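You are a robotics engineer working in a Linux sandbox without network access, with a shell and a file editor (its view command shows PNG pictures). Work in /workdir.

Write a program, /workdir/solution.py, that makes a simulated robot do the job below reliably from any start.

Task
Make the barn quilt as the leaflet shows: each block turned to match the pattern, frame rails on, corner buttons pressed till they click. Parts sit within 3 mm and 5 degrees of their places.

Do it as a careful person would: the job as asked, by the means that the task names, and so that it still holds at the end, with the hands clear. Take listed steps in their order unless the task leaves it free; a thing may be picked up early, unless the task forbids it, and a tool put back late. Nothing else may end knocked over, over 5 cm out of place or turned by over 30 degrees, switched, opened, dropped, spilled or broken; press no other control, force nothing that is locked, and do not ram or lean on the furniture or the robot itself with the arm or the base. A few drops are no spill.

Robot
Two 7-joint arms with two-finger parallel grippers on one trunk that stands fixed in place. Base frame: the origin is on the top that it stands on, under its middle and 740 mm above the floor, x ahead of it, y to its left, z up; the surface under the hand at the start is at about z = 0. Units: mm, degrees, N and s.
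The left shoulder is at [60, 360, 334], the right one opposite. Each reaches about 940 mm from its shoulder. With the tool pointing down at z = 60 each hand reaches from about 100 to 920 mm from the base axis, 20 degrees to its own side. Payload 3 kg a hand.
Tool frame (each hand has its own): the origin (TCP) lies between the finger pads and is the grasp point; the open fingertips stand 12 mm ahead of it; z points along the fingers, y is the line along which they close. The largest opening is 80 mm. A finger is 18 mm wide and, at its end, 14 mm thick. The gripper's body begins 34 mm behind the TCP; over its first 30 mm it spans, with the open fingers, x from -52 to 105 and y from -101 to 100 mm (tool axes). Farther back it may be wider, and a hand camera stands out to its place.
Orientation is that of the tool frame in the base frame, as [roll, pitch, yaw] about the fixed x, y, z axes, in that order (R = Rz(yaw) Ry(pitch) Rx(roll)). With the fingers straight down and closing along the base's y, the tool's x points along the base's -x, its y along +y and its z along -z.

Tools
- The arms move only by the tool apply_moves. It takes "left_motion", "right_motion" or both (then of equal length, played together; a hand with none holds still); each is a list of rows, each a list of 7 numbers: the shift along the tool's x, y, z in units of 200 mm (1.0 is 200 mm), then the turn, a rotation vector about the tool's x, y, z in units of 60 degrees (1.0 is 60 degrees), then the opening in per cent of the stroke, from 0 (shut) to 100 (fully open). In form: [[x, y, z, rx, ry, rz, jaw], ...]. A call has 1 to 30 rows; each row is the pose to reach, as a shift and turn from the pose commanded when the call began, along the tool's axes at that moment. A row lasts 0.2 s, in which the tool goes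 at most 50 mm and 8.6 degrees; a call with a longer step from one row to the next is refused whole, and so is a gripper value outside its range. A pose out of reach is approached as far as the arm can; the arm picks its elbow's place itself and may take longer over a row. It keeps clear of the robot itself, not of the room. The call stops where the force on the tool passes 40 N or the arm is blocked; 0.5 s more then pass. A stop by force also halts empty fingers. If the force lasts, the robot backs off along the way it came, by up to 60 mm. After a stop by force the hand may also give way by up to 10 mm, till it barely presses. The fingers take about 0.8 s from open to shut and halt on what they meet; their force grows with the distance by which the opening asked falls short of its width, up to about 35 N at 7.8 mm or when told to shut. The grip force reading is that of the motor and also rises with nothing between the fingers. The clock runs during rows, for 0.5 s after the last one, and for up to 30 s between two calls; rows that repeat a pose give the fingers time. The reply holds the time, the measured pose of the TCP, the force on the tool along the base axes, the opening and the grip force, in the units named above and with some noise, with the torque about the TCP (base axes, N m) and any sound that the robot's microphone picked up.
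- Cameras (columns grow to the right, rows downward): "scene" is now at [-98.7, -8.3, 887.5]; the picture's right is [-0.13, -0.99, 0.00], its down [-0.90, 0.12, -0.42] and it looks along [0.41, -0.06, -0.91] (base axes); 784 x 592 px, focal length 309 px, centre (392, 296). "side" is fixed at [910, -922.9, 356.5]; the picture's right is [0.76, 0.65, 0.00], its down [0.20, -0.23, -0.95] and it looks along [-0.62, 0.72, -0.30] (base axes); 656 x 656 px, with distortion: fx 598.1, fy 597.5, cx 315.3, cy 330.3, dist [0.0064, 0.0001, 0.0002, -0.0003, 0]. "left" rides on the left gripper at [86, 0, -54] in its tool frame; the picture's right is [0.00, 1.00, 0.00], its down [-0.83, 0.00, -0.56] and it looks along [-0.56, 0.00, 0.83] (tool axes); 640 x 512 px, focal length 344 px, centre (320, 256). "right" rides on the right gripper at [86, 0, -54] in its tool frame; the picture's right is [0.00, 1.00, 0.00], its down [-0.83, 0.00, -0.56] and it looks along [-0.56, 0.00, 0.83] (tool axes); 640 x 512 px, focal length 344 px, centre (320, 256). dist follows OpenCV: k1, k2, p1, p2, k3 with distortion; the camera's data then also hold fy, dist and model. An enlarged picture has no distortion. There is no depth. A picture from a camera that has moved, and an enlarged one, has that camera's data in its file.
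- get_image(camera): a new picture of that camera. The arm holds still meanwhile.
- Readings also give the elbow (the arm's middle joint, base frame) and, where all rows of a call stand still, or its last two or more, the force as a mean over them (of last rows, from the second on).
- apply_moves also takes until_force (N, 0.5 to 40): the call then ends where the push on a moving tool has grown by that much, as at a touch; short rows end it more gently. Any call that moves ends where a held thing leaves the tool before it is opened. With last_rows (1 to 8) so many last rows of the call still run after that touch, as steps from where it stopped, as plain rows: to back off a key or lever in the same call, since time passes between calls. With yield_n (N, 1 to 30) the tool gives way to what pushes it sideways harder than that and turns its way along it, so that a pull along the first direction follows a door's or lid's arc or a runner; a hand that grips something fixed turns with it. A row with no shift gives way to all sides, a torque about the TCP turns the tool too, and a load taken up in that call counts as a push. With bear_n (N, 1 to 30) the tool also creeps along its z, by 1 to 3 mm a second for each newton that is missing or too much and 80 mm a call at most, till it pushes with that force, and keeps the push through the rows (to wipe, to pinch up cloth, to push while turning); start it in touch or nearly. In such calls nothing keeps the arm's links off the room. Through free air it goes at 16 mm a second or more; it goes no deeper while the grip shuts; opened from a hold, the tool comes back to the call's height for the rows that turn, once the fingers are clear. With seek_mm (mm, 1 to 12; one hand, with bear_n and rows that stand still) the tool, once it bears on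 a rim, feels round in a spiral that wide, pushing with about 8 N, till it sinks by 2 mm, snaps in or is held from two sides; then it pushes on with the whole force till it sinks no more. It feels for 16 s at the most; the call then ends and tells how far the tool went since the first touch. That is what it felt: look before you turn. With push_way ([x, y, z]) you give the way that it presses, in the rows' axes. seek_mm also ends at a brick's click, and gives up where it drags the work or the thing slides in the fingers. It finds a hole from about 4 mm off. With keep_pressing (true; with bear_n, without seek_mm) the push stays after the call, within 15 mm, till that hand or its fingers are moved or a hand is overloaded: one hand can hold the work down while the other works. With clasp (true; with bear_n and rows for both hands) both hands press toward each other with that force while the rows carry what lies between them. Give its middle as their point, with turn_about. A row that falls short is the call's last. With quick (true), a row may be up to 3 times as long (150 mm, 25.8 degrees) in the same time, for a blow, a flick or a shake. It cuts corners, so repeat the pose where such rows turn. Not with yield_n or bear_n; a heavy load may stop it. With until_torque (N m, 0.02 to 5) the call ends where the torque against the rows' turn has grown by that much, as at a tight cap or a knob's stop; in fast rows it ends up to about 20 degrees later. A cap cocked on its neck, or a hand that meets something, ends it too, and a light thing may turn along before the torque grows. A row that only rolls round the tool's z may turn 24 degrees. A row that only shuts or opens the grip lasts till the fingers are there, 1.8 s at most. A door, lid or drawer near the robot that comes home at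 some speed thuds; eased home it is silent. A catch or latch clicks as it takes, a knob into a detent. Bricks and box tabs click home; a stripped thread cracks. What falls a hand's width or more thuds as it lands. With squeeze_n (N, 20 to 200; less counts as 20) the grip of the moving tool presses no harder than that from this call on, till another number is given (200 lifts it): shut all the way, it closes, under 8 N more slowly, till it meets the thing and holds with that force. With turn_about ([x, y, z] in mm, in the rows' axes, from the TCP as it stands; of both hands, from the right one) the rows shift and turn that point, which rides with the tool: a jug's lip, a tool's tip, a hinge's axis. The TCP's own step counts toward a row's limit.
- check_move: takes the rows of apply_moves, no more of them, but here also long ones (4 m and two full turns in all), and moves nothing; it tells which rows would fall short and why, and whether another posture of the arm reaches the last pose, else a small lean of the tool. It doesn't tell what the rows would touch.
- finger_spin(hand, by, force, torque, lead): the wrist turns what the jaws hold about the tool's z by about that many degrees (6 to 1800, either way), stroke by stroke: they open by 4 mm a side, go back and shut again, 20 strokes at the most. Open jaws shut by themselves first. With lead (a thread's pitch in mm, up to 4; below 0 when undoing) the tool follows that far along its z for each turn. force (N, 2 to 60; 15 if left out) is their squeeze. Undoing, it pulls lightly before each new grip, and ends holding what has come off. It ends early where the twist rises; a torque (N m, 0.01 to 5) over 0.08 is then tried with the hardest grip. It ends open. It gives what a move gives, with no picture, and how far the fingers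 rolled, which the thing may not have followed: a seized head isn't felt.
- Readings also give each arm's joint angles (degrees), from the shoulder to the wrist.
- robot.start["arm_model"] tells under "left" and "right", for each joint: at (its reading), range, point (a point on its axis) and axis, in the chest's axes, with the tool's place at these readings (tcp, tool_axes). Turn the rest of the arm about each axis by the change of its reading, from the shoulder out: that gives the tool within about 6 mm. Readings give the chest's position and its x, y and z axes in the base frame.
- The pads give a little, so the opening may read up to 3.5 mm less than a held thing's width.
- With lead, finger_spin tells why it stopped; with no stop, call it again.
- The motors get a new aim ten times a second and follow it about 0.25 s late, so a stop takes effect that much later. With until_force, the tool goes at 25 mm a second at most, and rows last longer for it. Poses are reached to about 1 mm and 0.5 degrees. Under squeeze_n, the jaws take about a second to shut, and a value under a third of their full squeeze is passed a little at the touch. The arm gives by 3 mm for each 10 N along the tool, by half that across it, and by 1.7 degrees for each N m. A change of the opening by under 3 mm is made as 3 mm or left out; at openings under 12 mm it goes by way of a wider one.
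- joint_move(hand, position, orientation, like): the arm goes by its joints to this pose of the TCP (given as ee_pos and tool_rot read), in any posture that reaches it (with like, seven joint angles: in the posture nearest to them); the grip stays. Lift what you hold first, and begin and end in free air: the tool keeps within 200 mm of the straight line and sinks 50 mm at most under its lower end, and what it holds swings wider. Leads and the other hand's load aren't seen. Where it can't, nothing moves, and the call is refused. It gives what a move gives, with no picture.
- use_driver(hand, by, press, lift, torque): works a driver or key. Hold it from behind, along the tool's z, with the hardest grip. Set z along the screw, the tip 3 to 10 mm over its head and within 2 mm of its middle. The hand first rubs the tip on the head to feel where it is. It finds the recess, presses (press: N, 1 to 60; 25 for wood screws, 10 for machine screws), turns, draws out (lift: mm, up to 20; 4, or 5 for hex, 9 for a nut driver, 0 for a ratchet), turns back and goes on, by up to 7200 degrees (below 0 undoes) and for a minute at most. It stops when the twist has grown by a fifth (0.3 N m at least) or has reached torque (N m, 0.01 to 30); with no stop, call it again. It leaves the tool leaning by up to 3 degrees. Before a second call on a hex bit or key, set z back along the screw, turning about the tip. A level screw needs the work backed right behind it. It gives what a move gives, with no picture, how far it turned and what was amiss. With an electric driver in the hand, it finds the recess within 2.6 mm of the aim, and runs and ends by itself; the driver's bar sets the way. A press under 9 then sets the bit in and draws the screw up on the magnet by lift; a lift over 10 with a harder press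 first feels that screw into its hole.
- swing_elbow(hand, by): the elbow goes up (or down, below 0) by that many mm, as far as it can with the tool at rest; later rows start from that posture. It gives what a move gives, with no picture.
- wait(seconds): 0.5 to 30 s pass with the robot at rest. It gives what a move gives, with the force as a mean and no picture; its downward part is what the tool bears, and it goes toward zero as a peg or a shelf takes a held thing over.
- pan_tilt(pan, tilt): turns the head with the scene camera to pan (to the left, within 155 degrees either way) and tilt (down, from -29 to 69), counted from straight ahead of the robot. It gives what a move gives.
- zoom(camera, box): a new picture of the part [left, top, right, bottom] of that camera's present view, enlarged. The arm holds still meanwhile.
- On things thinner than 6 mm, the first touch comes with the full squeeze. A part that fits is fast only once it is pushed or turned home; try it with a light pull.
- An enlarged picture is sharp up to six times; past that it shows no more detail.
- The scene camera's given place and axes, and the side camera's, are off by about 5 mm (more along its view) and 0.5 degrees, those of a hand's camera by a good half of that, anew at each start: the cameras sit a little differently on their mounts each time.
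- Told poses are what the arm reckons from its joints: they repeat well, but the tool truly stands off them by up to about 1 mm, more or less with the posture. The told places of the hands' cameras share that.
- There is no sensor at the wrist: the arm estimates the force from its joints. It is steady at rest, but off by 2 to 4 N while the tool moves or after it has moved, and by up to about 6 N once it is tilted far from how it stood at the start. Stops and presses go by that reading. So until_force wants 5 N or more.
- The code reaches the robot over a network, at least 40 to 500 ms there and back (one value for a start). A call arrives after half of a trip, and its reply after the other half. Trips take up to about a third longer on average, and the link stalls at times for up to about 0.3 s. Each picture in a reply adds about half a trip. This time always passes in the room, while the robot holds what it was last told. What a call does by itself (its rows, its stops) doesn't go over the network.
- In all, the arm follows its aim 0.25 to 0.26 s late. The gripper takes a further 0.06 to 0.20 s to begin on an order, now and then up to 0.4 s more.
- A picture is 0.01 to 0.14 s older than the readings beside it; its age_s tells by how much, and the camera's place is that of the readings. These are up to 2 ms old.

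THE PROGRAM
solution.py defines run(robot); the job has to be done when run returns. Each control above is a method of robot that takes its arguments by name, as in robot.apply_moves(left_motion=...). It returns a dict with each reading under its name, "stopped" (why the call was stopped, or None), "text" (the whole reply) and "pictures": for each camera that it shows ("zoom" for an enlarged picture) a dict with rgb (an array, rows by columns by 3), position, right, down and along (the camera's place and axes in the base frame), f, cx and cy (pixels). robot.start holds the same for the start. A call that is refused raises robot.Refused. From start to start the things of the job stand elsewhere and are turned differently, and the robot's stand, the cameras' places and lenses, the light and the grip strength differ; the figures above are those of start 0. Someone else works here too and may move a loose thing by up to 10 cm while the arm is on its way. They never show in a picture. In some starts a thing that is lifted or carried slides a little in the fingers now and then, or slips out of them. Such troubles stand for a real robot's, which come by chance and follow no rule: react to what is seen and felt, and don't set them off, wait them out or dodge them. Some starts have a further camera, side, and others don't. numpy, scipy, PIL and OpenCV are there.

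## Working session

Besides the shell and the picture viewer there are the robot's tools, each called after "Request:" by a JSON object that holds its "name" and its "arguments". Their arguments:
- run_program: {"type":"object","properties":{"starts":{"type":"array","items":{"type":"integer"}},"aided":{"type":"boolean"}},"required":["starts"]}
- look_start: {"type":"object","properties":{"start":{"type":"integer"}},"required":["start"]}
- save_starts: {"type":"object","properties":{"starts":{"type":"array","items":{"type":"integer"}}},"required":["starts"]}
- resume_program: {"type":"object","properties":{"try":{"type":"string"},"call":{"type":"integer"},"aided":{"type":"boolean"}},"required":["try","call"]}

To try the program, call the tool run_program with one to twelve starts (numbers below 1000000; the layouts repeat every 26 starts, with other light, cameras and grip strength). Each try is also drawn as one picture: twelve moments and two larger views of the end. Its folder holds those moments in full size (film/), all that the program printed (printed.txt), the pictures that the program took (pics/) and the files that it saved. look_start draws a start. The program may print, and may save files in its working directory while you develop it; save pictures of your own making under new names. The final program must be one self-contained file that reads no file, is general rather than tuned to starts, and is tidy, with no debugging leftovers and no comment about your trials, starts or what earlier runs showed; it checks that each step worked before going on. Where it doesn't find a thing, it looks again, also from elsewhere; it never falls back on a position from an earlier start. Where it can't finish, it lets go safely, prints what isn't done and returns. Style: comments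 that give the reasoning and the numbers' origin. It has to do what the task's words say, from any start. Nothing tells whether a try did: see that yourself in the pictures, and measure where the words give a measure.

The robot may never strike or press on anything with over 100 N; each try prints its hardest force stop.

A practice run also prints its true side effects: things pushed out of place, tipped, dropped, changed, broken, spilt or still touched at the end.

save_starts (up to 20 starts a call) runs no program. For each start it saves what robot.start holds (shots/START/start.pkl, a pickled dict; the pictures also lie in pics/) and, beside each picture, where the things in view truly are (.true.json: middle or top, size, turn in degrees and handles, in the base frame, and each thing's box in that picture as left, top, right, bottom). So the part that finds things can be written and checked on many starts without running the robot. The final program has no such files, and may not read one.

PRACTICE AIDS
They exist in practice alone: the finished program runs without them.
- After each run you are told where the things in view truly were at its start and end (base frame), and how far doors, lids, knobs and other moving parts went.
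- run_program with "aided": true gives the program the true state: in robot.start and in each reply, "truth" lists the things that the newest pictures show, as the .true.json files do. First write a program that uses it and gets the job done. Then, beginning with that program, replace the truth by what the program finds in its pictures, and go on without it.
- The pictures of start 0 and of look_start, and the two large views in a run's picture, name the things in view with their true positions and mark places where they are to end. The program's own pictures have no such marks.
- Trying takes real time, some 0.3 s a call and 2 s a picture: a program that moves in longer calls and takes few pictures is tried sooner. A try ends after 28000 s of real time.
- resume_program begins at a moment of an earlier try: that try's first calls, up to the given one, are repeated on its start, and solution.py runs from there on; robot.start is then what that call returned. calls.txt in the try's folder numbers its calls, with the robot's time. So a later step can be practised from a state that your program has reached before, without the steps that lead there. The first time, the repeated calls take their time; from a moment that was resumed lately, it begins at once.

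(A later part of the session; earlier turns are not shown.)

```bash
cd /workdir; cat > dev/diag.py <<'E'
def why(m,q,load):
    frames=link_frames(m.hand,q);balls,tool=ball_centres(frames),frames[8];mv,w,l=balls[MOVING],balls[WRIST],apply(tool,load)
    g={'room':m.room.clearance(mv)-BALL_RADIUS[MOVING],'other':ball_gaps(mv,*m.other)-18-BALL_RADIUS[MOVING],'self':ball_gaps(w,balls[SHOULDER],BALL_RADIUS[SHOULDER])-BALL_RADIUS[WRIST]-12,'low':balls[LIMB,2]-BALL_RADIUS[LIMB]-45,'loadroom':m.room.clearance(l),'loadbase':ball_gaps(l,BASE_CENTRES,BASE_RADII)-3}
    for h,at in SHOULDERS.items(): g['keep'+h[0]]=outside(np.linalg.norm(w[:,:2]-at,axis=-1)-BASE_RADIUS,w[:,2]-BASE_TOP)-KEPT_OFF
    C={'room':mv,'other':mv,'self':w,'keepl':w,'keepr':w}
    return {k:(int(v.min()),*([np.int32(C[k][v.argmin()]).tolist()] if k in C else [])) for k,v in g.items() if v.min()<5}
def best(m,poses,load,tags,n=4):
    res=[]
    for sw in (0,45,-45,80,-80):
        q,ok=reach(m.hand,first_guess(m.hand,poses,sw),poses,40);c=m.clearance(q,load)
        res+=[(c[k],sw,k,q[k]) for k in np.flatnonzero(ok)]
    res.sort(key=lambda r:-r[0]);seen=set()
    for c,sw,k,q in res:
        if k in seen: continue
        seen.add(k);print('   ',m.hand,tags[k],sw,int(c),np.int32(q),why(m,q,load))
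        if len(seen)>=n: break
E
cat > dev/t6.py <<'E'
exec(open('/workdir/dev/load.py').read());exec(open('/workdir/dev/world.py').read());exec(open('/workdir/dev/diag.py').read())
PARK={'left':np.array([-25,-55,0,-150,0,95,20.]),'right':np.array([-150,-10,0,-125,0,115,0.])}
for i,xy in ((3,(124,247)),(17,(137,253)),(18,(83,238)),(9,(296,19))):
    room,board,parts=layout(i);p=min(parts,key=lambda p:gap(p.T,shift(*xy)));print(i,xy,yaw_of(p.T),room.leaflet[:2,3],yaw_of(room.leaflet))
    for h in PARK:
        m=Motion(h,room,PARK[OTHER[h]],[]);tags=[];P=[]
        for yaw,off,tilt in itertools.product((0,90,180,270),(0,12,-12),(-30,-15,0,15,30,42,50)):
            x,y,_=turn(2,yaw)[:3,0]*off;P.append(p.T@grasp_pose(x,y,8.5,yaw,tilt));tags.append((int(heading(P[-1])),off,tilt))
        best(m,np.array(P),finger_points(69),tags,2)
for i in (0,1,9,16,20,4):
    room,board,parts=layout(i);m=Motion('right',room,PARK['left'],[]);print(i,board.T[:2,3],yaw_of(board.T))
    for pl in board.places:
        if not serves(m,board.T,[pl]):
            G=list(part_grasps(pl.kind,False));P=shift(z=12)@board.T@pl.on_board@np.array([g for g,c in G]);print('  ',pl.kind.name,(board.T@pl.on_board)[:2,3],'r',int(m.polar(board.T@pl.on_board)[0]))
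            best(m,P,finger_points(34),[(int(heading(T)),round(c,1)) for T,(g,c) in zip(P,G)],1)
E
python dev/t6.py
```

```text
3 (124, 247) -149.0 [478.86 -96.97] -2.5714285714285716
    left (-58, 12, 50) -45 8 [  -8   25  -39 -163   26  127   24] {}
    left (121, -12, -30) 0 6 [-158   42   65 -171  -72  122  -89] {}
    right (-58, 12, 50) -45 8 [  64   39   15 -117  115  152   68] {}
    right (121, -12, -30) 80 6 [  18   68   53 -116  -89  161   53] {}
17 (137, 253) -94.00000000000001 [ 493.95 -157.41] 11.833333333333334
    left (-94, 12, 50) 80 10 [-143   33   49 -165  -26  132   79] {}
    left (-4, 12, 50) 80 3 [ -84   25   42 -164  -50  120   63] {'keepl': (3, [201, 320, 63])}
    right (-94, 12, 50) 80 10 [  23   62   52 -118 -161  150  -23] {}
    right (-4, 12, 50) 80 4 [ 13  90  68 -96 -37 122 133] {'keepl': (4, [201, 320, 62])}
18 (83, 238) 57.00000000000001 [ 482.19 -136.53] -14.557692307692308
    left (-33, 12, 50) 45 2 [-101   22   34 -166  -44  125   60] {'keepl': (2, [83, 237, 133])}
    left (-123, 0, 50) 45 -5 [-152   23   39 -170   -5  139   64] {'room': (0, [-17, 82, 178]), 'keepl': (-5, [89, 247, 133])}
    right (-33, 12, 50) 0 2 [  32   55   48 -119   48  164   94] {'keepl': (2, [83, 237, 133])}
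    right (-33, 12, 42) 45 -7 [  22   65   52 -122  -24  170  154] {'keepl': (-7, [70, 245, 130])}
9 (296, 19) -139.0 [423.03 -46.55] 42.333333333333336
    left (40, -12, -30) -45 34 [ -39   25  -22 -139   63  135 -114] {}
    left (40, -12, -15) 0 34 [ -81   23   21 -147   24  164  -80] {}
    right (40, -12, -30) 80 34 [ -10   44   56 -146 -132  140  161] {}
    right (40, -12, -15) 0 34 [  75   26  -14 -153   -3  193   70] {}
0 [ 338. -248.] -35.0
   corner button [ 216.14 -269.49] r 180
    right (-125, np.float64(2.0)) 80 25 [ -95  -27  118 -160 -131  204  -32] {}
1 [ 367. -204.] -39.0
   corner button [ 243.93 -216.93] r 233
    right (81, np.float64(3.0)) 0 76 [  66    3  -20 -167  -26  142   34] {}
9 [ 367. -203.] -40.0
   frame rail [ 423.24 -135.97] r 426
    right (-40, np.float64(9.3)) -45 1 [  95   26  -45 -150   34  167  104] {'room': (1, [432, -50, 111])}
   corner button [ 243.73 -213.78] r 234
    right (80, np.float64(8.4)) 0 78 [  65    2  -19 -166  -25  141   34] {}
16 [ 377. -220.] -35.0
   corner button [ 255.14 -241.49] r 228
    right (-155, np.float64(7.4)) -80 69 [   6   22   28 -147  159  206   74] {}
20 [ 379. -204.] -41.0
   corner button [ 255.56 -212.63] r 244
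    right (79, np.float64(8.4)) 45 82 [  -3    5   45 -164  -32  138   39] {}
4 [240. -89.] -93.0
   corner button [ 148.04 -171.8 ] r 207
    right (26, np.float64(8.4)) 0 50 [  38    0   19 -170   24  141   52] {}
```

```bash
cd /workdir; cat > dev/sub.py <<'E'
def sub(f,a,b):
    f='/workdir/src/'+f;s=open(f).read();assert s.count(a)==1,(f,s.count(a),a);open(f,'w').write(s.replace(a,b))
E
python - <<'E'
exec(open('dev/sub.py').read())
sub('f_plan.py','''come 12 mm nearer to a base than its ball would.
KEPT_OFF = (BALL_RADIUS - 12 *''','''come 14 mm nearer to a base than its ball would.
KEPT_OFF = (BALL_RADIUS - 14 *''')
sub('f_plan.py','''    offsets = [0] if kind.round else [0, 10, -10] if kind is not RAIL else [0, 18, -18, 35, -35] + [58, -58] * aside
    tilts = {0: 0, 15: 1, -12: 2, 30: 3, **({42: 5} if aside else {})}
''','''    offsets = [0, 18, -18, 35, -35] + [58, -58] * aside if kind is RAIL else [0, 10, -10] + [16, -16] * aside
    tilts = {0: 0, 15: 1, -12: 2, 30: 3, **({42: 5, 52: 7, -26: 7} if aside else {})}
''')
sub('f_plan.py','itertools.product(yaws, offsets, tilts, (0, 4.5))','itertools.product(yaws, [0] if kind.round else offsets, tilts, (0, 4.5))')
sub('f_plan.py','if cost < (0.5 if kind.round else 2.1)]','if cost < 1.99]')
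E
cat > src/g_rig.py <<'E'


# --------------------------------------------------------------------------------- the robot

ROW_UNITS = np.repeat([200.0, np.radians(60)], 3)
# A move by the joints has to stay near the straight line, so long ones are cut into such pieces.
JOINT_STRIDE = np.array([65, 45, 65, 55, 110, 110, 330])


class Rig:
    """The robot's controls and its latest readings, in the terms of this program."""

    def __init__(self, robot):
        self.robot, self.reading = robot, robot.start
        self.cameras = {name: Camera() for name in ("scene", "left", "right")}
        self.openings = {hand: self.width(hand) for hand in SHOULDERS}
        self.refused = {hand: [] for hand in SHOULDERS}      # poses that the robot would not take

    def posture(self, hand):
        return np.array(self.reading[hand + "_joint angles"]) * SIGNS[hand] + ZEROS

    def tool(self, hand):
        angles = self.reading[hand + "_tool_rot"]
        return pose(self.reading[hand + "_ee_pos"], Rotation.from_euler("xyz", angles, degrees=True).as_matrix())

    def width(self, hand):
        return self.reading[hand + "_width"]

    def call(self, control, **arguments):
        try:
            self.reading = control(**arguments)
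        except self.robot.Refused as refusal:
            raise Setback(f"the robot refused: {refusal}") from None

    def rows(self, hand, poses):
        back, jaw = inverse(self.tool(hand)), float(np.clip(100 * self.openings[hand] / STROKE, 0, 100))
        return {hand + "_motion": [(step_of(back @ T) / ROW_UNITS).tolist() + [jaw] for T in poses]}

    def move(self, hand, waypoints, opening=None, stride=40.0):
        """Straight through the waypoints, in calls that turn the hand by less than half a turn."""
        if opening is not None:
            self.openings[hand] = opening
        while len(waypoints):
            poses = along(self.tool(hand), waypoints, stride)
            poses, waypoints = poses[:22], poses[22:]
            self.call(self.robot.apply_moves, **self.rows(hand, poses))
            if self.reading["stopped"]:
                raise Setback(f"the {hand} hand was stopped: {self.reading['stopped']}")
            if np.linalg.norm(self.tool(hand)[:3, 3] - poses[-1][:3, 3]) > 6 or angle_between(self.tool(hand), poses[-1]) > 4:
                self.refused[hand].append(min(poses, key=lambda T: np.linalg.norm((T - self.tool(hand))[:3] * [80, 80, 80, 1])))
                raise Setback(f"the {hand} hand fell short of its aim")

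    def feel(self, hand, goal, force, stride):
        """Go to a goal unless the push grows by so much on the way; tells whether it did.  The
        arm stops 0.25 s late and gives 3 mm for 10 N, so a touch overshoots by 4 N a mm of stride."""
        poses = between(self.tool(hand), goal, stride)
        for first in range(0, len(poses), 30):
            self.call(self.robot.apply_moves, **self.rows(hand, poses[first:first + 30]), until_force=force)
            if self.reading["stopped"]:
                return True
        return False

    def jaws(self, hand, opening):
        self.openings[hand] = opening
        self.call(self.robot.apply_moves, **self.rows(hand, [self.tool(hand)]))
        return self.width(hand)

    def confirm(self, hand, poses):
        """Have the robot's own control try a way in thought; it knows its limits best."""
        poses = poses[:2] + poses[2:-1][::1 + len(poses) // 27] + poses[-1:]
        short = re.search(r"fall short: rows? (\d+)", self.robot.check_move(**self.rows(hand, poses))["text"])
        if short:
            self.refused[hand].append(poses[min(int(short[1]), len(poses)) - 1])
            raise Setback(f"the {hand} arm can't go the planned way")

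    def swing(self, hand, route):
        """Move by the joints through the postures of a route."""
        for goal in route:
            start = self.posture(hand)
            pieces = int((np.abs(goal - start) / JOINT_STRIDE).max()) + 1
            for k in range(pieces):
                self.joint_move(hand, start + (goal - start) * (k + 1) / pieces)

    def joint_move(self, hand, q, halvings=2):
        T = tool_at(hand, q)
        try:
            self.call(self.robot.joint_move, hand=hand, position=T[:3, 3].tolist(), like=((q - ZEROS) * SIGNS[hand]).tolist(),
                      orientation=Rotation.from_matrix(T[:3, :3]).as_euler("xyz", degrees=True).tolist())
        except Setback:
            if not halvings:
                self.refused[hand].append(T)
                raise
            self.joint_move(hand, (self.posture(hand) + q) / 2, halvings - 1)
            self.joint_move(hand, q, halvings - 1)
        if self.reading["stopped"] or np.abs(self.posture(hand) - q).max() > 20:
            raise Setback(f"the {hand} arm did not come to its posture")

    def view(self, picture, name):
        view = View(picture, self.cameras[name])
        hide_robot(view, {hand: self.posture(hand) for hand in SHOULDERS}, name)
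        if name in SHOULDERS:
            hide_fingers(view, self.width(name))
        return view

    def look(self, name):
        """A picture from rest: an arm creeps on by half a millimetre after its move has ended."""
        self.call(self.robot.wait, seconds=0.5)
        return self.view(self.robot.get_image(camera=name)["pictures"][name], name)

    def zoom(self, whole, point, radius):
        """The part of the head camera's view that shows the table within radius of a point."""
        local = whole.local(point)
        size = np.array(whole.labels.shape[::-1])
        half = np.minimum(radius * whole.focal / local[2] * size / size[1], size / 2)
        middle = np.clip(whole.pixels(local), half, size - half)
        box = [int(value) for value in np.r_[middle - half, middle + half]]
        return self.view(self.robot.zoom(camera="scene", box=box)["pictures"]["zoom"], "scene")
E
cat > src/h_map.py <<'E'


# ----------------------------------------------------------------------------------- the map

SIGHT = 330.0      # a hand camera is trusted this far over the table


def colour_share(view, kind, T, colours):
    """The share of a part's visible top that shows these colours; 0 if little of it is in view."""
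    labels = view.labels_at(apply(T, kind.top))
    seen = labels != UNSEEN
    return (labels == colours)[seen].mean() if seen.mean() > 0.3 else 0.0


class Map:
    """What is known of the table: the board, the loose parts and where it was seen to be bare."""

    def __init__(self, room):
        self.room, self.board, self.parts = room, Board(np.eye(4)), []
        self.nodes, self.inside = grid_over(room.area(20), 10.0)
        self.surface = np.full(self.inside.shape, UNSEEN)

    def board_solids(self):
        return [apply(self.board.T, solid) for solid in self.board.solids()]

    def ground(self, without=None):
        return Ground(self.board_solids() + [part.corners() for part in self.parts if part is not without])

    def loose(self, kind):
        return [part for part in self.parts if part.kind is kind]

    def area_near(self, point, radius):
        size, area = cv2.intersectConvexConvex(footprint(self.room.area(15)), footprint(circle(radius, 0) + point))
        return area[:, 0].astype(float) if size > 1000 else self.room.area(15)

    def hide_fixtures(self, view):
        view.hide(apply(self.room.leaflet, LEAFLET_SOLID))

    def track_board(self, view):
        """Measure the board anew if the view shows it.  Gives the fit, with its height, or None."""
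        board = self.board
        labels = view.labels_at(apply(board.T, BOARD_FACE))
        if (labels != UNSEEN).sum() < 8 or gap(view.T, board.T) > SIGHT:
            return None
        fit = Fit(view, board.T, board.outlines(), doubt([4, 4, 1], [0.2, 0.2, 2]))
        if fit.visible < 30 and (labels == TABLE).sum() < 4:
            return None
        if fit.share < 0.5 or (view.labels_at(apply(fit.T, BOARD_FACE)) == TABLE).sum() > 2:
            fit = find_board(view, board, self.area_near(board.T[:3, 3], 160))
            if not fit or fit.share < 0.5:
                if (labels == TABLE).sum() > 3:
                    raise Setback("the board is not where it was")
                return None
        if fit.spread[:2].max() > 1.5:
            return None
        board.T = levelled(fit.T)
        return fit

    def observe(self, view, radius):
        """Enter the loose parts that a view shows within radius of the camera, and forget those
        in whose place it shows the table.  Gives the parts that it showed."""
        near = self.inside & (np.linalg.norm(self.nodes[..., :2] - view.T[:2, 3], axis=-1) < radius)
        labels = view.labels_at(self.nodes)
        self.surface = np.where(near & (labels != UNSEEN), labels, self.surface)
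        self.parts = [part for part in self.parts if colour_share(view, part.kind, part.T, TABLE) < 0.6]
        area, rest, shown = self.area_near(view.T[:3, 3], radius), view.without(self.board_solids()), []
        for kind in STEPS:
            if kind is BUTTON:      # the white patches of the blocks must not pass for buttons
                rest = rest.without([part.corners() for part in self.parts if part.kind.patch is not None])
            for T in find_parts(rest, kind, area):
                part = Part(kind, T, np.linalg.norm(T[:3, 3] - view.T[:3, 3]) / view.focal)
                if not any(part.meets(other) for other in shown) and self.room.clearance(T[None, :3, 3])[0] > -15:
                    shown.append(self.enter(part))
        return shown

    def enter(self, part):
        """A part that is found again keeps its identity, and the sharper of two like measures."""
        met = [other for other in self.parts if part.meets(other)]
        same = next((other for other in met if other.kind is part.kind and gap(other.T, part.T) < 30), None)
        self.parts = [other for other in self.parts if other is same or other not in met]
        if same is None:
            self.parts.append(part)
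            return part
        if part.blur < 1.3 * same.blur or gap(part.T, same.T) > 6 * part.blur:
            same.T, same.blur = part.kind.nearest_turn(part.T, same.T), part.blur
        return same

    def free_spots(self, part, hand, shunned):
        """Goals for setting a part aside: bare table, clear of everything by a finger's room,
        where the arm that builds (hand) has easy reach; those near the part come first."""
        bare = np.uint8(self.inside & (self.surface == TABLE))
        for points in [apply(self.board.T, SLAB), *shunned] + [other.corners() for other in self.parts]:
            cv2.fillConvexPoly(bare, np.int32(np.rint((footprint(points) - self.nodes[0, 0, :2]) / 10)), 0)
        elbow_room = 10 * cv2.distanceTransform(np.pad(bare, 1), cv2.DIST_L2, 5)[1:-1, 1:-1]
        spots = self.nodes[elbow_room > np.hypot(*part.kind.half) + 35]
        radius = np.linalg.norm(spots[:, :2] - SHOULDERS[hand], axis=1)
        spots = spots[(radius > 310) & (radius < 660) & (self.room.clearance(spots + [0, 0, 100]) > 125)]
        chosen = []
        for spot in spots[np.argsort(np.linalg.norm(spots - part.T[:3, 3], axis=1))]:
            if len(chosen) < 12 and all(np.linalg.norm(spot - other) > 55 for other in chosen):
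                chosen.append(spot)
        return [(flat(*spot[:2], yaw_of(part.T) + spin), gap(shift(*spot), part.T) / 100 + abs(spin) / 60, None)
                for spot in chosen for spin in (0, 50, -50, 100, -100, 150, -150)]

    def blind_spot(self, near):
        """The middle of a patch of table, big enough for a part, that no picture has shown; or None."""
        blind = self.inside & (self.surface == UNSEEN) & (self.room.clearance(self.nodes + [0, 0, 15]) > 0)
        blind &= ball_gaps(self.nodes, BASE_CENTRES, BASE_RADII) > 10
        spots = self.nodes[opened(blind, 3) > 0]
        return spots[np.linalg.norm(spots - near, axis=1).argmin()] if len(spots) else None

    def give_up_on(self, spot):
        self.surface[(np.linalg.norm(self.nodes - spot, axis=-1) < 60) & (self.surface == UNSEEN)] = WOOD
E
cat > src/i_job.py <<'E'


# ----------------------------------------------------------------------------------- the job

OVER_QUILT = QUILT_TOP + 3      # the last look at a held part has its underside this high
# Folded postures to wait in; the first joint is chosen for each start.
FOLDS = np.array([(0, -55, 0, -150, 0, 95, 20), (0, -10, 0, -125, 0, 115, 0)], float)


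class Job:
    def __init__(self, robot):
        self.rig = rig = Rig(robot)
        self.map = None
        self.parking, self.main = {}, "right"
        self.holding = None           # the plan whose thing is in the fingers
        self.served = None            # the board's pose when its places were last found in reach

    # --- getting about

    def motion(self, hand):
        """The arm's freedom with the other one parked, or as it stands if it has no parking yet."""
        other = self.parking.get(OTHER[hand], self.rig.posture(OTHER[hand]))
        return Motion(hand, self.map.room, other, self.rig.refused[hand])

    def rise(self, hand):
        """Bring a hand that is near the table up into free air."""
        rig = self.rig
        if apply(rig.tool(hand), OPEN_HAND)[:, 2].min() < FREE_AIR + 3:
            way = self.motion(hand).way_out(rig.posture(hand), rig.tool(hand), finger_points(rig.width(hand))[::2])
            rig.move(hand, way[0] if way else [shift(z=60) @ rig.tool(hand)])

    def travel(self, hand, q):
        rig = self.rig
        if np.abs(rig.posture(hand) - q).max() > 2:
            self.park(OTHER[hand])
            self.rise(hand)
            route = self.motion(hand).route(rig.posture(hand), q)
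            if route is None:
                rig.refused[hand].append(tool_at(hand, q))
                raise Setback(f"there is no way for the {hand} arm")
            rig.swing(hand, route)

    def park(self, hand):
        if np.abs(self.rig.posture(hand) - self.parking[hand]).max() > 20:
            self.travel(hand, self.parking[hand])

    def choose_parking(self, hand):
        """Park where the arm hides little of the table's middle from the head camera."""
        rig, eye = self.rig, self.rig.robot.start["pictures"]["scene"]["position"]
        spots = apply(self.map.room.table, lattice(np.linspace(-0.7, 0.6, 12), np.linspace(-0.8, 0.8, 20), [0]) * [*self.map.room.half, 0])
        rays = eye + np.linspace(0.1, 1, 20)[:, None] * (spots - eye)[:, None]
        options = np.array([fold + [azimuth, *[0] * 6] for fold in FOLDS for azimuth in range(-150, 151, 25)])
        options = options[self.motion(hand).in_free_air(options) > 25]
        costs = [(ball_gaps(rays, ball_centres(link_frames(hand, q)), BALL_RADIUS).min(1) < 0).mean()
                 + np.abs(q - rig.posture(hand))[0] / 4000 for q in options]
        for q in options[np.argsort(costs)]:
            route = self.motion(hand).route(rig.posture(hand), q)
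            if route:
                rig.swing(hand, route)
                self.parking[hand] = q
                return
        self.parking[hand] = rig.posture(hand)

    # --- looking

    def look(self, hand):
        """Update the map from a hand camera; gives the parts that it showed."""
        view = self.rig.look(hand)
        self.map.hide_fixtures(view)
        fit = self.map.track_board(view)
        return self.map.observe(view, SIGHT) + [self.map.board] * bool(fit)

    def look_at(self, point, distance=230.0):
        """Show a point to the camera of whichever hand gets there; tells whether one did."""
        for hand in (self.main, OTHER[self.main]):
            points = self.motion(hand).viewpoints(point, distance)[:8]
            if points:
                self.travel(hand, min((q for q, _ in points), key=lambda q: np.abs(q - self.rig.posture(hand)) @ JOINT_EFFORT))
                self.look(hand)
                return True
        return False

    def head_views(self):
        """The whole table from the head, then six enlarged pieces of it, with the arms parked."""
        room = self.map.room
        for hand in SHOULDERS:
            self.park(hand)
        whole = self.rig.look("scene")
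        middles = apply(room.table, lattice((-0.4, 0.35), (-0.57, 0, 0.57), [0]) * [*room.half, 0])
        views = [whole] + [self.rig.zoom(whole, middle, 290) for middle in middles]
        for view in views:
            self.map.hide_fixtures(view)
        return views

    def read_head_views(self, views):
        """Make the map anew from them; gives the fit of the board in the piece that shows it best."""
        board, room = self.map.board, self.map.room
        fits = [find_board(view, board, room.area(90)) for view in views]
        best = max(filter(None, fits), key=lambda fit: fit.count * fit.share, default=None)
        if best is None:
            raise Setback("the board is not to be seen")
        if gap(best.T, board.T) > 4 or not self.rig.cameras[self.main].calibrated:
            board.T = levelled(best.T)
        self.map.parts, room.clutter = [], room.clutter[:0]
        for view in views[1:]:
            self.map.observe(view, np.inf)
        room.find_clutter(views[0].without(self.map.board_solids() + [p.corners() for p in self.map.parts if not p.kind.round]))
        self.map.parts = [part for part in self.map.parts if room.clearance(part.T[None, :3, 3])[0] > -15]
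        return best

    def survey(self):
        self.read_head_views(self.head_views())

    def calibrate(self, hand):
        """Find a hand camera's true mount from three views of the board, as far apart as may be."""
        camera, board = self.rig.cameras[hand], self.map.board
        points = self.motion(hand).viewpoints(board.T[:3, 3] + [0, 0, STUD_TOP], 215)[:16]
        if camera.calibrated or len(points) < 3:
            return
        trio = max(itertools.combinations(points, 3), key=lambda trio: sum(
            min(abs(wrap(a[1] - b[1])), 100) ** 0.5 for a, b in itertools.combinations(trio, 2)))
        views = []
        for q, _ in sorted(trio, key=lambda point: point[0][6]):
            self.travel(hand, q)
            views.append(self.rig.look(hand))
        if not calibrate(camera, views, board):
            raise Setback(f"the {hand} camera did not find the board")

    def prepare(self):
        """Clear the view, map the table and calibrate the cameras against the board."""
        rig = self.rig
        if self.map is None:
            self.map = Map(Room(rig.view(rig.robot.start["pictures"]["scene"], "scene")))
        for hand in SHOULDERS:
            if hand not in self.parking:      # the hands may start beside the top of the leaflet
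                rig.move(hand, [shift(z=max(LEAFLET_TOP + 110 - rig.tool(hand)[2, 3], 1)) @ rig.tool(hand)])
                self.choose_parking(hand)
        x, y = self.map.room.table[:2, 3]
        rig.call(rig.robot.pan_tilt, pan=float(np.degrees(np.arctan2(y, x + 100))), tilt=66)
        views = self.head_views()
        from_head = self.read_head_views(views).T
        self.main = min(SHOULDERS, key=lambda hand: gap(shift(*SHOULDERS[hand]), from_head))
        self.calibrate(self.main)
        # The head camera's error of up to 10 mm is much the same all over the table.
        error = self.map.board.T[:3, 3] - from_head[:3, 3]
        if np.linalg.norm(error) < 18:
            rig.cameras["scene"].mount[:3, 3] += error @ views[0].told[:3, :3]
            self.read_head_views(views)

    def search(self, kind):
        """Look for a part of a kind: from the head, then with a hand wherever the head can't see."""
        self.survey()
        for _ in range(12):
            spot = self.map.blind_spot(self.map.board.T[:3, 3])
            if self.map.loose(kind) or spot is None:
                break
            self.look_at(spot, 260)
            self.map.give_up_on(spot)
        if not self.map.loose(kind):
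            raise Setback(f"no loose {kind.name} is to be seen")

    # --- taking and setting down

    def take(self, make_plan):
        """Go to the thing of a plan, measure it from near by and grip it.  make_plan gives the
        best plan for what is known at the time.  Gives the plan that was followed, or None."""
        rig, plan = self.rig, make_plan()
        if plan is None:
            return None
        hand = plan.hand
        if not rig.cameras[hand].calibrated:
            self.calibrate(hand)
        for _ in range(4):
            self.travel(hand, plan.entry)
            if rig.openings[hand] < plan.opening - 3:
                rig.jaws(hand, STROKE)
            self.look(hand)
            plan = make_plan()
            if plan is None or np.abs(plan.entry - rig.posture(hand)).max() < 12:
                break
        else:
            raise Setback("the plan kept changing")
        if plan is None:
            return None
        thing, before = plan.thing, plan.thing.T
        rig.move(hand, [shift(z=HOVER) @ before @ plan.grasp], opening=plan.opening)
        # Someone may have moved it meanwhile, so it is measured once more just before the grip.
        if thing not in self.look(hand) or gap(thing.T, before) > 5 or angle_between(thing.T, before) > 8:
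            raise Setback("the thing is not where it was")
        grip = thing.T @ plan.grasp
        if self.map.ground().headroom(grip, hand_points(plan.opening - 1)) < 0 > self.map.ground().headroom(grip, hand_points(plan.opening - 3)):
            raise Setback("there is no room for the fingers")
        rig.confirm(hand, [grip] + plan.way)
        if gap(rig.tool(hand), grip) > 1.5:
            rig.move(hand, [shift(z=HOVER) @ grip])
        if rig.feel(hand, grip, 8, 4.0):
            raise Setback("the fingers met something on the way down")
        self.holding = plan
        rig.jaws(hand, 0)
        self.check_grip()
        return plan

    def check_grip(self):
        """The pads give, so the opening may read up to 3.5 mm under the width of what is held."""
        plan = self.holding
        width = 2 * (STUD_HALF if plan.thing is self.map.board else plan.thing.kind.half[1])
        if not -4 < self.rig.width(plan.hand) - width < 2:
            raise Setback("the fingers don't hold what they should")

    def measure_held(self, guess):
        """The held part in the tool frame, and the board's fit in the same picture (or None).
        The pads fix the part across them; between them it can slide and pitch."""
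        hand, kind = self.holding.hand, self.holding.thing.kind
        view, tool = self.rig.look(hand), self.rig.tool(hand)
        self.check_grip()
        axes = np.kron(np.eye(2), turn(2, heading(inverse(guess)))[:3, :3])
        prior = axes @ doubt([4, 1, 4], [0.7, 5, 0.7]) @ axes.T
        fit = Fit(view, tool @ guess, kind.outlines, prior, (8, 4, 1.5))
        if fit.share < 0.3:
            raise Setback("the part is not to be made out in the fingers")
        view.hide(apply(fit.T, kind.corners * [1.06, 1.06, 1]))
        self.map.hide_fixtures(view)
        return inverse(tool) @ fit.T, self.map.track_board(view)

    def let_go(self, height):
        """Open by 5 mm a side, which the neighbours leave room for, and go up by so much."""
        hand = self.holding.hand
        self.rig.jaws(hand, min(self.rig.width(hand) + 11, STROKE))
        self.holding = None
        self.rig.move(hand, [shift(z=height) @ self.rig.tool(hand)])

    def carry(self, plan):
        """Bring the gripped part over its goal; gives its pose in the tool frame."""
        self.map.parts.remove(plan.thing)
        top = max(T[2, 3] for T in plan.way)
        self.rig.move(plan.hand, plan.way[:1 + max(k for k, T in enumerate(plan.way) if T[2, 3] > top - 1)])
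        self.check_grip()
        return inverse(plan.grasp)

    def set_aside(self, plan):
        rig, hand, part = self.rig, plan.hand, plan.thing
        held, _ = self.measure_held(self.carry(plan))
        rig.move(hand, [shift(z=OVER_QUILT) @ plan.goal @ inverse(held)])
        rig.feel(hand, plan.goal @ inverse(held), 8, 2.5)
        self.map.parts.append(Part(part.kind, levelled(rig.tool(hand) @ held), np.inf))
        self.let_go(HOVER)

    def set_in_place(self, plan):
        """Line the part up with its place, seen in the same picture, and lower it in."""
        rig, hand, kind, board = self.rig, plan.hand, plan.thing.kind, self.map.board
        on_board = kind.nearest_turn(board.T @ plan.place.on_board, plan.goal)
        # Half a millimetre outward leaves more room toward the neighbours; the chamfer takes it up.
        on_board = shift(*0.5 * np.sign(np.round(plan.place.on_board[:2, 3])) * (not kind.round)) @ inverse(board.T) @ on_board
        held, goal, touches = self.carry(plan), plan.goal, 0
        for _ in range(9):
            held, fit = self.measure_held(held)
            before, goal = goal, levelled(board.T, fit.T[2, 3] if fit else 0) @ on_board
            if gap(goal, before) > 12 or angle_between(goal, before) > 6:      # the board was moved
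                way = carry_way(self.motion(hand), self.map.ground(), rig.posture(hand), kind, rig.tool(hand) @ held, inverse(held), goal)
                if way is None:
                    raise Setback("the place has gone out of reach")
                rig.move(hand, [T for T in way[0] if (T @ held)[2, 3] > OVER_QUILT + 10])
                continue
            above = shift(z=OVER_QUILT - BOARD_TOP) @ goal
            miss = apply(rig.tool(hand) @ held, kind.corners) - apply(above, kind.corners)
            print("miss", np.abs(miss).max(0), "held", step_of(inverse(plan.grasp) @ inverse(held)) * [1, 1, 1, 57, 57, 57], fit and (fit.share, fit.T[:3, 3], yaw_of(fit.T)))
            if np.abs(miss[:, 2]).max() > 4 or np.abs(miss[:, :2]).max() > 1.5:
                rig.move(hand, [above @ inverse(held)])
                continue
            end = goal @ inverse(held)
            end = shift(z=release_lift(self.map.ground(), end, 2 * kind.half[1])) @ end
            if np.abs(miss[:, :2]).max() > 0.5:
                rig.move(hand, [above @ inverse(held)])
            touched = rig.feel(hand, end, 7, 1.5)
            print("down", touched, (rig.tool(hand) @ held)[2, 3], (end @ held)[2, 3], rig.reading[hand + "_contact_force"], rig.reading["stopped"])
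            # A button is meant to stop on its pin; anything else that stops early has met an edge.
            if not touched or rig.tool(hand)[2, 3] < end[2, 3] + 2 or kind.round and (rig.tool(hand) @ held)[2, 3] < QUILT_TOP - 4:
                return rig.tool(hand) @ held
            touches += 1
            rig.move(hand, [above @ inverse(held)])
            if touches == 3:
                break
        raise Setback(f"the {kind.name} does not go into its place")

    def press_home(self, plan, released):
        """Press on the part with shut fingers, and tell by their height whether it is down."""
        rig, hand, kind = self.rig, plan.hand, plan.thing.kind
        tips = finger_points(0)
        self.let_go(released[2, 3] + kind.height + 6 - apply(rig.tool(hand), tips)[:, 2].min())
        rig.jaws(hand, 0)
        start = rig.tool(hand)
        seated = BOARD_TOP + kind.height
        for force in (15, 25, 36) if kind.round else (9, 20):
            rig.feel(hand, shift(z=seated - 3 - 0.4 * force - apply(start, tips)[:, 2].min()) @ start, force, 1.2)
            height = apply(rig.tool(hand), tips)[:, 2].min()
            print("press", force, height, rig.reading[hand + "_contact_force"], rig.reading["stopped"], [l for l in rig.reading["text"].split("\n") if "_" not in l and "joints" not in l and "chest" not in l and "head" not in l])
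            down = height < seated + 1.5
            if down and (not kind.round or "click" in rig.reading["text"]):
                break
        rig.move(hand, [shift(z=15) @ start], opening=STROKE)
        return down

    def fill(self, plan):
        kind, place = plan.thing.kind, plan.place
        down = self.press_home(plan, self.set_in_place(plan))
        self.rise(plan.hand)
        view = self.rig.look(plan.hand)
        share = colour_share(view, kind, self.map.board.T @ place.on_board, kind.top_colours)
        print("share", share)
        if not down or share < 0.75:
            raise Setback(f"the {kind.name} does not sit in its place")
        place.filled = True
        print(f"{self.rig.reading['time_s']:.0f} s: a {kind.name} is in place")

    # --- deciding what to do next

    def plan(self, hand, parts, goals, aside):
        parts = [part for part in parts if part in self.map.parts]
        if not parts or not goals:
            return None
        return plan_transfer(self.motion(hand), self.map.ground(), parts, goals, aside, self.rig.posture(hand))

    def place_one(self, hand, kind):
        board = self.map.board
        plan = self.take(lambda: self.plan(hand, self.map.loose(kind), [
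            (board.T @ place.on_board @ T, 0, place) for place in board.open_places(kind) for T in kind.turns], False))
        if plan:
            self.fill(plan)
        return bool(plan)

    def move_aside(self, hand, part, shunned=()):
        plan = self.take(lambda: self.plan(hand, [part], self.map.free_spots(part, self.main, shunned), True))
        if plan:
            self.set_aside(plan)
            print(f"{self.rig.reading['time_s']:.0f} s: the {hand} hand has set a {part.kind.name} aside")
        return bool(plan)

    def make_room(self):
        """If some places are out of the arm's easy reach, slide the board to where none is.
        Parts in its way are set aside first.  Tells whether it did anything."""
        board, motion = self.map.board, self.motion(self.main)
        if self.served is not None and gap(self.served, board.T) < 10 and angle_between(self.served, board.T) < 5:
            return False
        if len(board.open_places()) < len(board.places) or serves(motion, board.T, board.places):
            self.served = board.T
            return False
        options = []
        for x, y, spin in lattice(*[np.arange(-175, 176, 25)] * 2, (0, 15, -15, 30, -30)):
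            goal = shift(x, y) @ board.T @ turn(2, spin)
            swept = apply(np.array([board.T, goal]), SLAB * 1.1).reshape(-1, 3)
            if 290 < motion.polar(goal)[0] < 600 and self.map.room.clearance(swept).min() > 0:
                in_way = [part for part in self.map.parts if overlap(part.corners(), swept) > 0]
                options.append((np.hypot(x, y) + abs(spin) + 120 * len(in_way), len(options), goal, swept, in_way))
        for _, _, goal, swept, in_way in sorted(options)[:400]:
            # The places have to stay in reach if the board ends a little off its goal.
            if all(serves(motion, shift(*off) @ goal, board.places) for off in ((0, 0), (8, 8), (-8, -8), (8, -8), (-8, 8))):
                if in_way:
                    if any(self.move_aside(self.main, part, [swept]) for part in in_way):
                        return True
                elif self.slide_board(goal):
                    return True
        self.served = board.T
        return False

    def slide_board(self, goal):
        hand, board = self.main, self.map.board
        plan = self.take(lambda: plan_slide(self.motion(hand), self.map.ground(), board, goal))
        if plan:
            self.rig.move(hand, plan.way, stride=15)
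            board.T = levelled(self.rig.tool(hand) @ inverse(plan.grasp))
            self.let_go(HOVER)
            self.rise(hand)
            self.look(hand)
            print(f"{self.rig.reading['time_s']:.0f} s: the board is slid into easy reach")
        return bool(plan)

    def step(self, kind):
        """One step toward the next place of a kind, by the simplest means that has a plan."""
        if self.make_room():
            return
        if not self.map.loose(kind):
            self.search(kind)
        hands = (self.main, OTHER[self.main])
        for hand in hands:
            if self.place_one(hand, kind):
                return
            if not self.map.loose(kind):
                raise Setback(f"the {kind.name} is not where it was")
            if any(self.move_aside(hand, part) for part in self.map.loose(kind)):
                return
        # None can be gripped as it lies: clear its neighbours away.
        for part in self.map.loose(kind):
            others = sorted((other for other in self.map.parts if other.kind is not kind and gap(other.T, part.T) < 130),
                            key=lambda other: gap(other.T, part.T))
            if any(self.move_aside(hand, other) for other in others for hand in hands):
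                return
        raise Setback(f"no {kind.name} can be reached")

    def recover(self):
        """Put down what is held and get the hands into free air."""
        if self.holding:
            self.let_go(HOVER)
        for hand in SHOULDERS:
            self.rise(hand)

    def build(self):
        self.prepare()
        setbacks = 0
        for kind in STEPS:
            while self.map.board.open_places(kind):
                try:
                    self.step(kind)
                except Setback as setback:
                    print(f"{self.rig.reading['time_s']:.0f} s: {setback}")
                    setbacks += 1
                    if setbacks > 12:
                        raise
                    self.recover()
        for hand in SHOULDERS:
            self.park(hand)


def run(robot):
    Job(robot).build()
E
python - <<'E'
exec(open('dev/sub.py').read())
sub('a_base.py','import itertools\n','import itertools\nimport re\n')
sub('b_kit.py','''    def _top_face(self):''','''    def nearest_turn(self, T, other):
        """Of the poses in which the part looks as it does at T, the one most like another pose."""
        spin = yaw_of(inverse(T) @ other)
        return T @ turn(2, spin if self.round else spin - wrap(spin, self.period))

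    def _top_face(self):''')
sub('b_kit.py','''        return apply(self.T, self.kind.corners)
''','''        return apply(self.T, self.kind.corners)

    def meets(self, other):
        return gap(self.T, other.T) < 150 and overlap(self.corners(), other.corners()) > 120
''')
sub('b_kit.py','''SLAB = box_corners(BOARD_HALF, BOARD_HALF, 0, BOARD_TOP)
''','''SLAB = box_corners(BOARD_HALF, BOARD_HALF, 0, BOARD_TOP)
BOARD_FACE = lattice(*[np.linspace(-94, 94, 9)] * 2, [BOARD_TOP])
''')
sub('d_vision.py','''    inner = lattice(*[np.linspace(-95, 95, 9)] * 2, [BOARD_TOP])
''','')
sub('d_vision.py','votes(len(inner), others','votes(len(BOARD_FACE), others')
sub('d_vision.py','np.r_[inner, around]','np.r_[BOARD_FACE, around]')
sub('d_vision.py','''        self.share = self.count / max(edges.visible, 12)
''','''        self.visible = edges.visible
        self.share = self.count / max(edges.visible, 12)
''')
E
cat > dev/fake.py <<'E'
# kinematic stand-in for the robot with a flat-shaded renderer (development only)
from scipy.spatial import ConvexHull
import time as _t
class FakeRefused(Exception): pass
def _faces(P):
    h=ConvexHull(P);out={}
    for e,s in zip(h.equations,h.simplices): out.setdefault(tuple(np.round(e,3)),set()).update(s)
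    return [(np.array(e[:3]),P[list(v)]) for e,v in out.items()]
_FC={}
def faces(P):
    k=P.tobytes()
    if k not in _FC:_FC[k]=_faces(P)
    return _FC[k]
class Fake:
    Refused=FakeRefused
    def __init__(s,i,seed=0,trouble=None):
        s.start=pickle.load(open(f'/workdir/shots/{i}/start.pkl','rb'));s.room,s.board,s.parts=layout(i,seed);s.rng=rng=np.random.default_rng(seed*100+i)
        s.q=postures(s.start);s.w={h:80. for h in s.q};s.held={h:None for h in s.q};s.t=0;s.head=s.start['pictures']['scene'];s.log=[];s.calls=0;s.pics=0;s.trouble=trouble;s.minclear=(99,None)
        s.err={h:nudge(np.r_[rng.normal(0,1.7,3),rng.normal(0,.003,3)]) for h in s.q};s.err['scene']=nudge(np.r_[rng.normal(0,3,3),rng.normal(0,.004,3)])
        v=View(s.head,Camera());s.tab=np.median(v.rgb[v.labels==TABLE],0);s.hue=v.camera.table_hue;s.last=None
    def col(s,c,g): a,b=HUES[c,:2]+s.hue;return np.clip(np.array([np.exp(a),1,np.exp(b)])*(g+6)-6,0,255)
    def reading(s,stopped=None,text=''):
        s.calls+=1;r={'stopped':stopped,'text':text,'time_s':s.t}
        for h,q in s.q.items():
            T=tool_at(h,q);r.update({h+'_ee_pos':T[:3,3].round(1).tolist(),h+'_tool_rot':Rotation.from_matrix(T[:3,:3]).as_euler('xyz',degrees=True).round(1).tolist(),h+'_width':s.w[h],h+'_joint angles':((q-ZEROS)*SIGNS[h]).tolist(),h+'_contact_force':[0,0,0]})
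        return r
    def solids(s,without=None): return [apply(s.board.T,P) for P in s.board.solids()]*(without is not s.board)+[p.corners() for p in s.parts if p is not without]
    def hit(s,h,T):
        """how deep the hand or its load is in the ground"""
        th=s.held[h] and s.held[h][0];P=apply(T,np.r_[finger_points(s.w[h]),HAND_UNDERSIDE]);deep=-P[:,2].min()
        if th is not None and th is not s.board:
            U=T@s.held[h][1];pl=s.place_of(th.kind,U,2.2)
            if U[2,3]<-.3 or pl and U[2,3]<11.7: return 1
            if not pl: P=np.r_[P,apply(U,th.kind._rim(0,-.5)),apply(U,th.kind.top*[1,1,0])]
        P=P[P[:,2]<46]
        for S in s.solids(th) if len(P) else []:
            lo,hi=S.min(0),S.max(0);Q=P[((P>lo)&(P<hi)).all(1)]
            for x in Q:
                if cv2.pointPolygonTest(footprint(S),(float(x[0]),float(x[1])),True)>.3: deep=max(deep,hi[2]-x[2])
        return deep
    def place_of(s,kind,U,tol):
        for pl in s.board.open_places(kind):
            G=kind.nearest_turn(s.board.T@pl.on_board,U)
            if np.abs((apply(G,kind.corners)-apply(U,kind.corners))[:,:2]).max()<tol: return pl
    def watch(s,h):
        m=Motion(h,s.room,s.q[OTHER[h]],[]);c=m.clearance(s.q[h],finger_points(s.w[h]))
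        if c<s.minclear[0] and s.t>8: s.minclear=(round(float(c),1),round(s.t),why(m,s.q[h],finger_points(s.w[h])))
    def setq(s,h,q):
        s.q[h]=q
        if s.held[h]:
            th,G=s.held[h];th.T=tool_at(h,q)@G
            if th is s.board:
                th.T=levelled(th.T)
                if any(overlap(p.corners(),apply(th.T,SLAB))>0 for p in s.parts): s.log.append('board shoves a part')
    def jaw(s,h,w):
        T=tool_at(h,s.q[h])
        if s.held[h]:
            if w<s.w[h]+1: return
            s.drop(h)
        if w<s.w[h]:
            for p in s.parts:
                L=inverse(T)@p.T;c=apply(L,p.kind.corners);tip=apply(inverse(p.T),apply(T,finger_points(0)))
                if tip[:,2].min()<p.kind.height-2 and c[:,0].min()<0<c[:,0].max() and abs(L[1,3])<s.w[h]/2 and w<2*p.kind.half[1] and np.abs(apply(inverse(p.T),T[None,:3,3])[0,:2]).max()<p.kind.half[0]+5:
                    d=0 if p.kind.round else wrap(heading(T)-yaw_of(p.T),90);p.T=p.T@turn(2,d);L=inverse(T)@p.T;L[1,3]=0
                    s.held[h]=(p,L);s.w[h]=2*p.kind.half[1]-.6;return
            b=inverse(s.board.T)@T
            if apply(T,finger_points(0))[:,2].min()<22 and np.abs(b[:2,3]).max()<60 and w<26: s.held[h]=(s.board,inverse(b));s.w[h]=25.4;return
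        s.w[h]=w
    def drop(s,h):
        th=s.held[h][0];s.held[h]=None
        if th is s.board: return
        pl=s.place_of(th.kind,th.T,2.2) if th.T[2,3]<33 else None
        if pl:
            G=th.kind.nearest_turn(s.board.T@pl.on_board,th.T);s.log.append(round(float(np.abs((apply(G,th.kind.corners)-th.corners())[:,:2]).max()),1));pl.filled=True;s.parts.remove(th)
        else:
            z=max([S[:,2].max() for S in s.solids(th) if overlap(S,th.corners())>0],default=0)
            if th.T[2,3]-z>3 or z: s.log.append(f'fell {th.kind.name} {th.T[2,3]:.0f}->{z:.0f}')
            th.T=levelled(th.T,z)
    def poses(s,kw):
        h=[h for h in s.q if h+'_motion' in kw][0];rows=np.array(kw[h+'_motion']);assert 1<=len(rows)<=30 and rows[:,6].min()>=0 and rows[:,6].max()<=100
        T0=tool_at(h,s.q[h]);return h,T0,[T0@nudge(r[:6]*ROW_UNITS) for r in rows],rows[:,6]*.8
    def ik(s,h,q,T):
        for k in range(3):
            q,ok=reach(h,q[None],(T@nudge(step_of(inverse(tool_at(h,q))@T)*(k>0)))[None],8);q=q[0]
            if not ok[0] or np.linalg.norm(tool_at(h,q)[:3,3]-T[:3,3])<.25: break
        return q,ok[0]
    def apply_moves(s,until_force=None,**kw):
        h,A,P,W=s.poses(kw);s.t+=.7
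        for a,b in zip([A]+P,P):
            if np.linalg.norm(a[:3,3]-b[:3,3])>50 or angle_between(a,b)>8.6: raise FakeRefused('step')
        for T,w in zip(P,W):
            d=np.linalg.norm(T[:3,3]-A[:3,3]);s.t+=max(.2,d/25 if until_force else 0)
            if len(P)==1 or abs(w-s.w[h])>1 and not s.held[h]: s.jaw(h,w)
            if s.trouble and s.trouble(s,h): return s.reading('the held thing left the tool')
            for U in between(A,T,1.0 if until_force else 10):
                if s.hit(h,U)>0 and s.hit(h,U)>s.hit(h,A):
                    if not until_force: s.log.append(f'CRASH t={s.t:.0f}')
                    q,_=s.ik(h,s.q[h],A);s.setq(h,q);return s.reading('force','click')
                A=U
            q,ok=s.ik(h,s.q[h],T)
            if not ok: s.log.append('short');return s.reading()
            s.setq(h,q)
            if d>8: s.watch(h)
        return s.reading()
    def check_move(s,**kw):
        h,A,P,W=s.poses(kw);q=s.q[h]
        for k,T in enumerate(P):
            for U in between(A,T):
                q,ok=reach(h,q[None],U[None],8);q=q[0]
                if not ok[0]: return {'text':f'would fall short: row {k+1} ('}
            A=T
        return {'text':'every row is in reach'}
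    def joint_move(s,hand,position,orientation,like):
        q=np.array(like)*SIGNS[hand]+ZEROS;q0=s.q[hand];Q=q0+np.linspace(0,1,12)[:,None]*(q-q0);P=tool_at(hand,Q)[:,:3,3]
        if P[:,2].min()<min(P[0,2],P[-1,2])-50: raise FakeRefused('sinks')
        for x in Q:
            s.setq(hand,x);s.watch(hand)
            if s.hit(hand,tool_at(hand,x))>0: s.log.append('CRASH jm')
        s.t+=1.2+np.abs(q-q0).max()/60;return s.reading()
    def wait(s,seconds): s.t+=seconds+.2;return s.reading()
    def pan_tilt(s,pan,tilt):
        p=s.head;R=turn(2,pan-np.degrees(np.arctan2(p['along'][1],p['along'][0])))[:3,:3];s.head=dict(p,**{k:R@p[k] for k in('right','down','along')});return s.reading()
    def get_image(s,camera):
        if camera=='scene': return {'pictures':{camera:s.render(s.head,camera,(592,784))}}
        C=tool_at(camera,s.q[camera])@CAMERA
        return {'pictures':{camera:s.render(dict(position=C[:3,3],right=C[:3,0],down=C[:3,1],along=C[:3,2],f=344.,cx=320.,cy=256.),camera,(512,640))}}
    def zoom(s,camera,box):
        p=s.head;k=784/(box[2]-box[0]);assert box[0]>=0 and box[1]>=0 and box[2]<=784 and box[3]<=592
        return {'pictures':{'zoom':s.render(dict(p,f=p['f']*k,cx=(p['cx']-box[0])*k,cy=(p['cy']-box[1])*k),'scene',(592,784))}}
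    def render(s,p,name,shape):
        s.pics+=1;s.t+=.3;T=pose(p['position'],Rotation.from_matrix(np.c_[p['right'],p['down'],p['along']]).as_matrix())@s.err[name];eye=T[:3,3]
        im=np.zeros((shape[0]*2,shape[1]*2,3),np.uint8);im[:]=s.col(WHITE,120);c=np.array([p['cx'],p['cy']])*2-.5
        def poly(P,col):
            L=(P-eye)@T[:3,:3];f=L[:,2]>8
            if not f.any(): return
            if not f.all():
                a,b=L[f][:,None],L[~f][None];L=np.r_[L[f],(a+(b-a)*((a[...,2:]-8)/(a[...,2:]-b[...,2:]))).reshape(-1,3)]
            u=c+2*p['f']*L[:,:2]/L[:,2:];hull=cv2.convexHull(np.float32(u))
            if np.abs(u).max()>4000:
                a,hull=cv2.intersectConvexConvex(hull,np.float32([[-9,-9],[1600,-9],[1600,1300],[-9,1300]]))
                if hull is None or a<=0: return
            cv2.fillConvexPoly(im,np.int32(hull*16),[float(x) for x in col],shift=4)
        def solid(U,P,cl,g,side=.72):
            for n,F in faces(P):
                n=U[:3,:3]@n;F=apply(U,F)
                if n@(eye-F[0])>0: poly(F,s.col(cl,g*(1 if n[2]>.6 else side)))
        poly(np.c_[s.room.area(),np.zeros(4)],s.tab);poly(apply(s.room.leaflet,LEAFLET_SOLID),s.col(WHITE,200))
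        solid(s.board.T,SLAB,WOOD,70);items=[]
        G={YELLOW:150,RED:40,BLUE:70,GREEN:75,WHITE:190}
        def part(k,U):
            solid(U,k.corners,k.colour,G[k.colour])
            if k.patch is not None: poly(apply(U,k.patch),s.col(WHITE,190))
        for pl in s.board.places:
            U=s.board.T@pl.on_board
            if pl.filled: items.append((U,lambda k=pl.kind,U=U:part(k,U)))
            else: items.append((U,lambda k=pl.kind,U=U:(solid(U,np.r_[PEGS[k],PEGS[k][PEGS[k][:,2]<PEGS[k][:,2].max()]*[1,1,0]],WOOD,135,.6))))
        items+=[(q.T,lambda q=q:part(q.kind,q.T)) for q in s.parts]
        for U,f in sorted(items,key=lambda it:(it[0][2,3]>13,-np.linalg.norm(it[0][:2,3]-eye[:2]))): f()
        poly(circle(50,0,42),(30,30,32));poly(PLATE_MIDDLE+lattice(*[(-1,1)]*3)*PLATE_HALF,(30,30,32));poly(np.r_[POLE_FOOT+circle(18,0),POLE_FOOT+circle(18,0)+780*POLE_AXIS],(30,30,32))
        for h,q in s.q.items():
            F=link_frames(h,q)
            for b,r,l in zip(ball_centres(F),BALL_RADIUS,BALL_LINK):
                d=b-eye
                if (h!=name or l<5) and np.linalg.norm(d)>1.2*r: poly(b+circle(r,0,sides=12)[:,:2]@np.linalg.svd(d[None])[2][1:],s.col(WHITE,200))
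            for sd in (1,-1): poly(apply(F[8],(lattice((-9,9),(0,14),(-8,-4 if s.held[h] else 12))+[0,s.w[h]/2,0])*[1,sd,1]),(30,30,32))
        im=cv2.resize(im,shape[::-1],interpolation=cv2.INTER_AREA);s.last=im;return dict(p,rgb=im)
E
cat > dev/sim.py <<'E'
import os;os.environ['OMP_NUM_THREADS']=os.environ['OPENBLAS_NUM_THREADS']='1'
exec(open('/workdir/dev/load.py').read());exec(open('/workdir/dev/world.py').read());exec(open('/workdir/dev/diag.py').read());exec(open('/workdir/dev/fake.py').read())
import io,contextlib,traceback
cv2.setNumThreads(1)
def one(i,seed=0,trouble=None):
    f=Fake(i,seed,trouble);out=io.StringIO();t0=time.time()
    with contextlib.redirect_stdout(out):
        try: run(f)
        except Exception: traceback.print_exc(file=out);cv2.imwrite(f'/workdir/dev/sim/{i}.png',f.last[:,:,::-1]) if f.last is not None else 0
    open(f'/workdir/dev/sim/{i}.txt','w').write(out.getvalue());L=out.getvalue().splitlines()
    notes=[l.split(': ',1)[1] for l in L if re.match(r'\d+ s: ',l) and 'is in place' not in l]
    short=lambda n:n.replace(' hand has set a','').replace(' aside','').replace('the ','').replace(' striped block','').replace(' triangle block','').replace('board is slid into easy reach','SLIDE')
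    print(i,'filled',17-len(f.board.open_places()),f't={f.t:.0f} cpu={time.time()-t0:.0f} pics={f.pics} err={max([x for x in f.log if not isinstance(x,str)],default=0)}',f.minclear[:2] if f.minclear[0]>-4 else f.minclear,[x for x in f.log if isinstance(x,str)][:4],[short(n) for n in notes][:12],L[-1][:100] if 'Traceback' in out.getvalue() else '',flush=True)
if __name__=='__main__':
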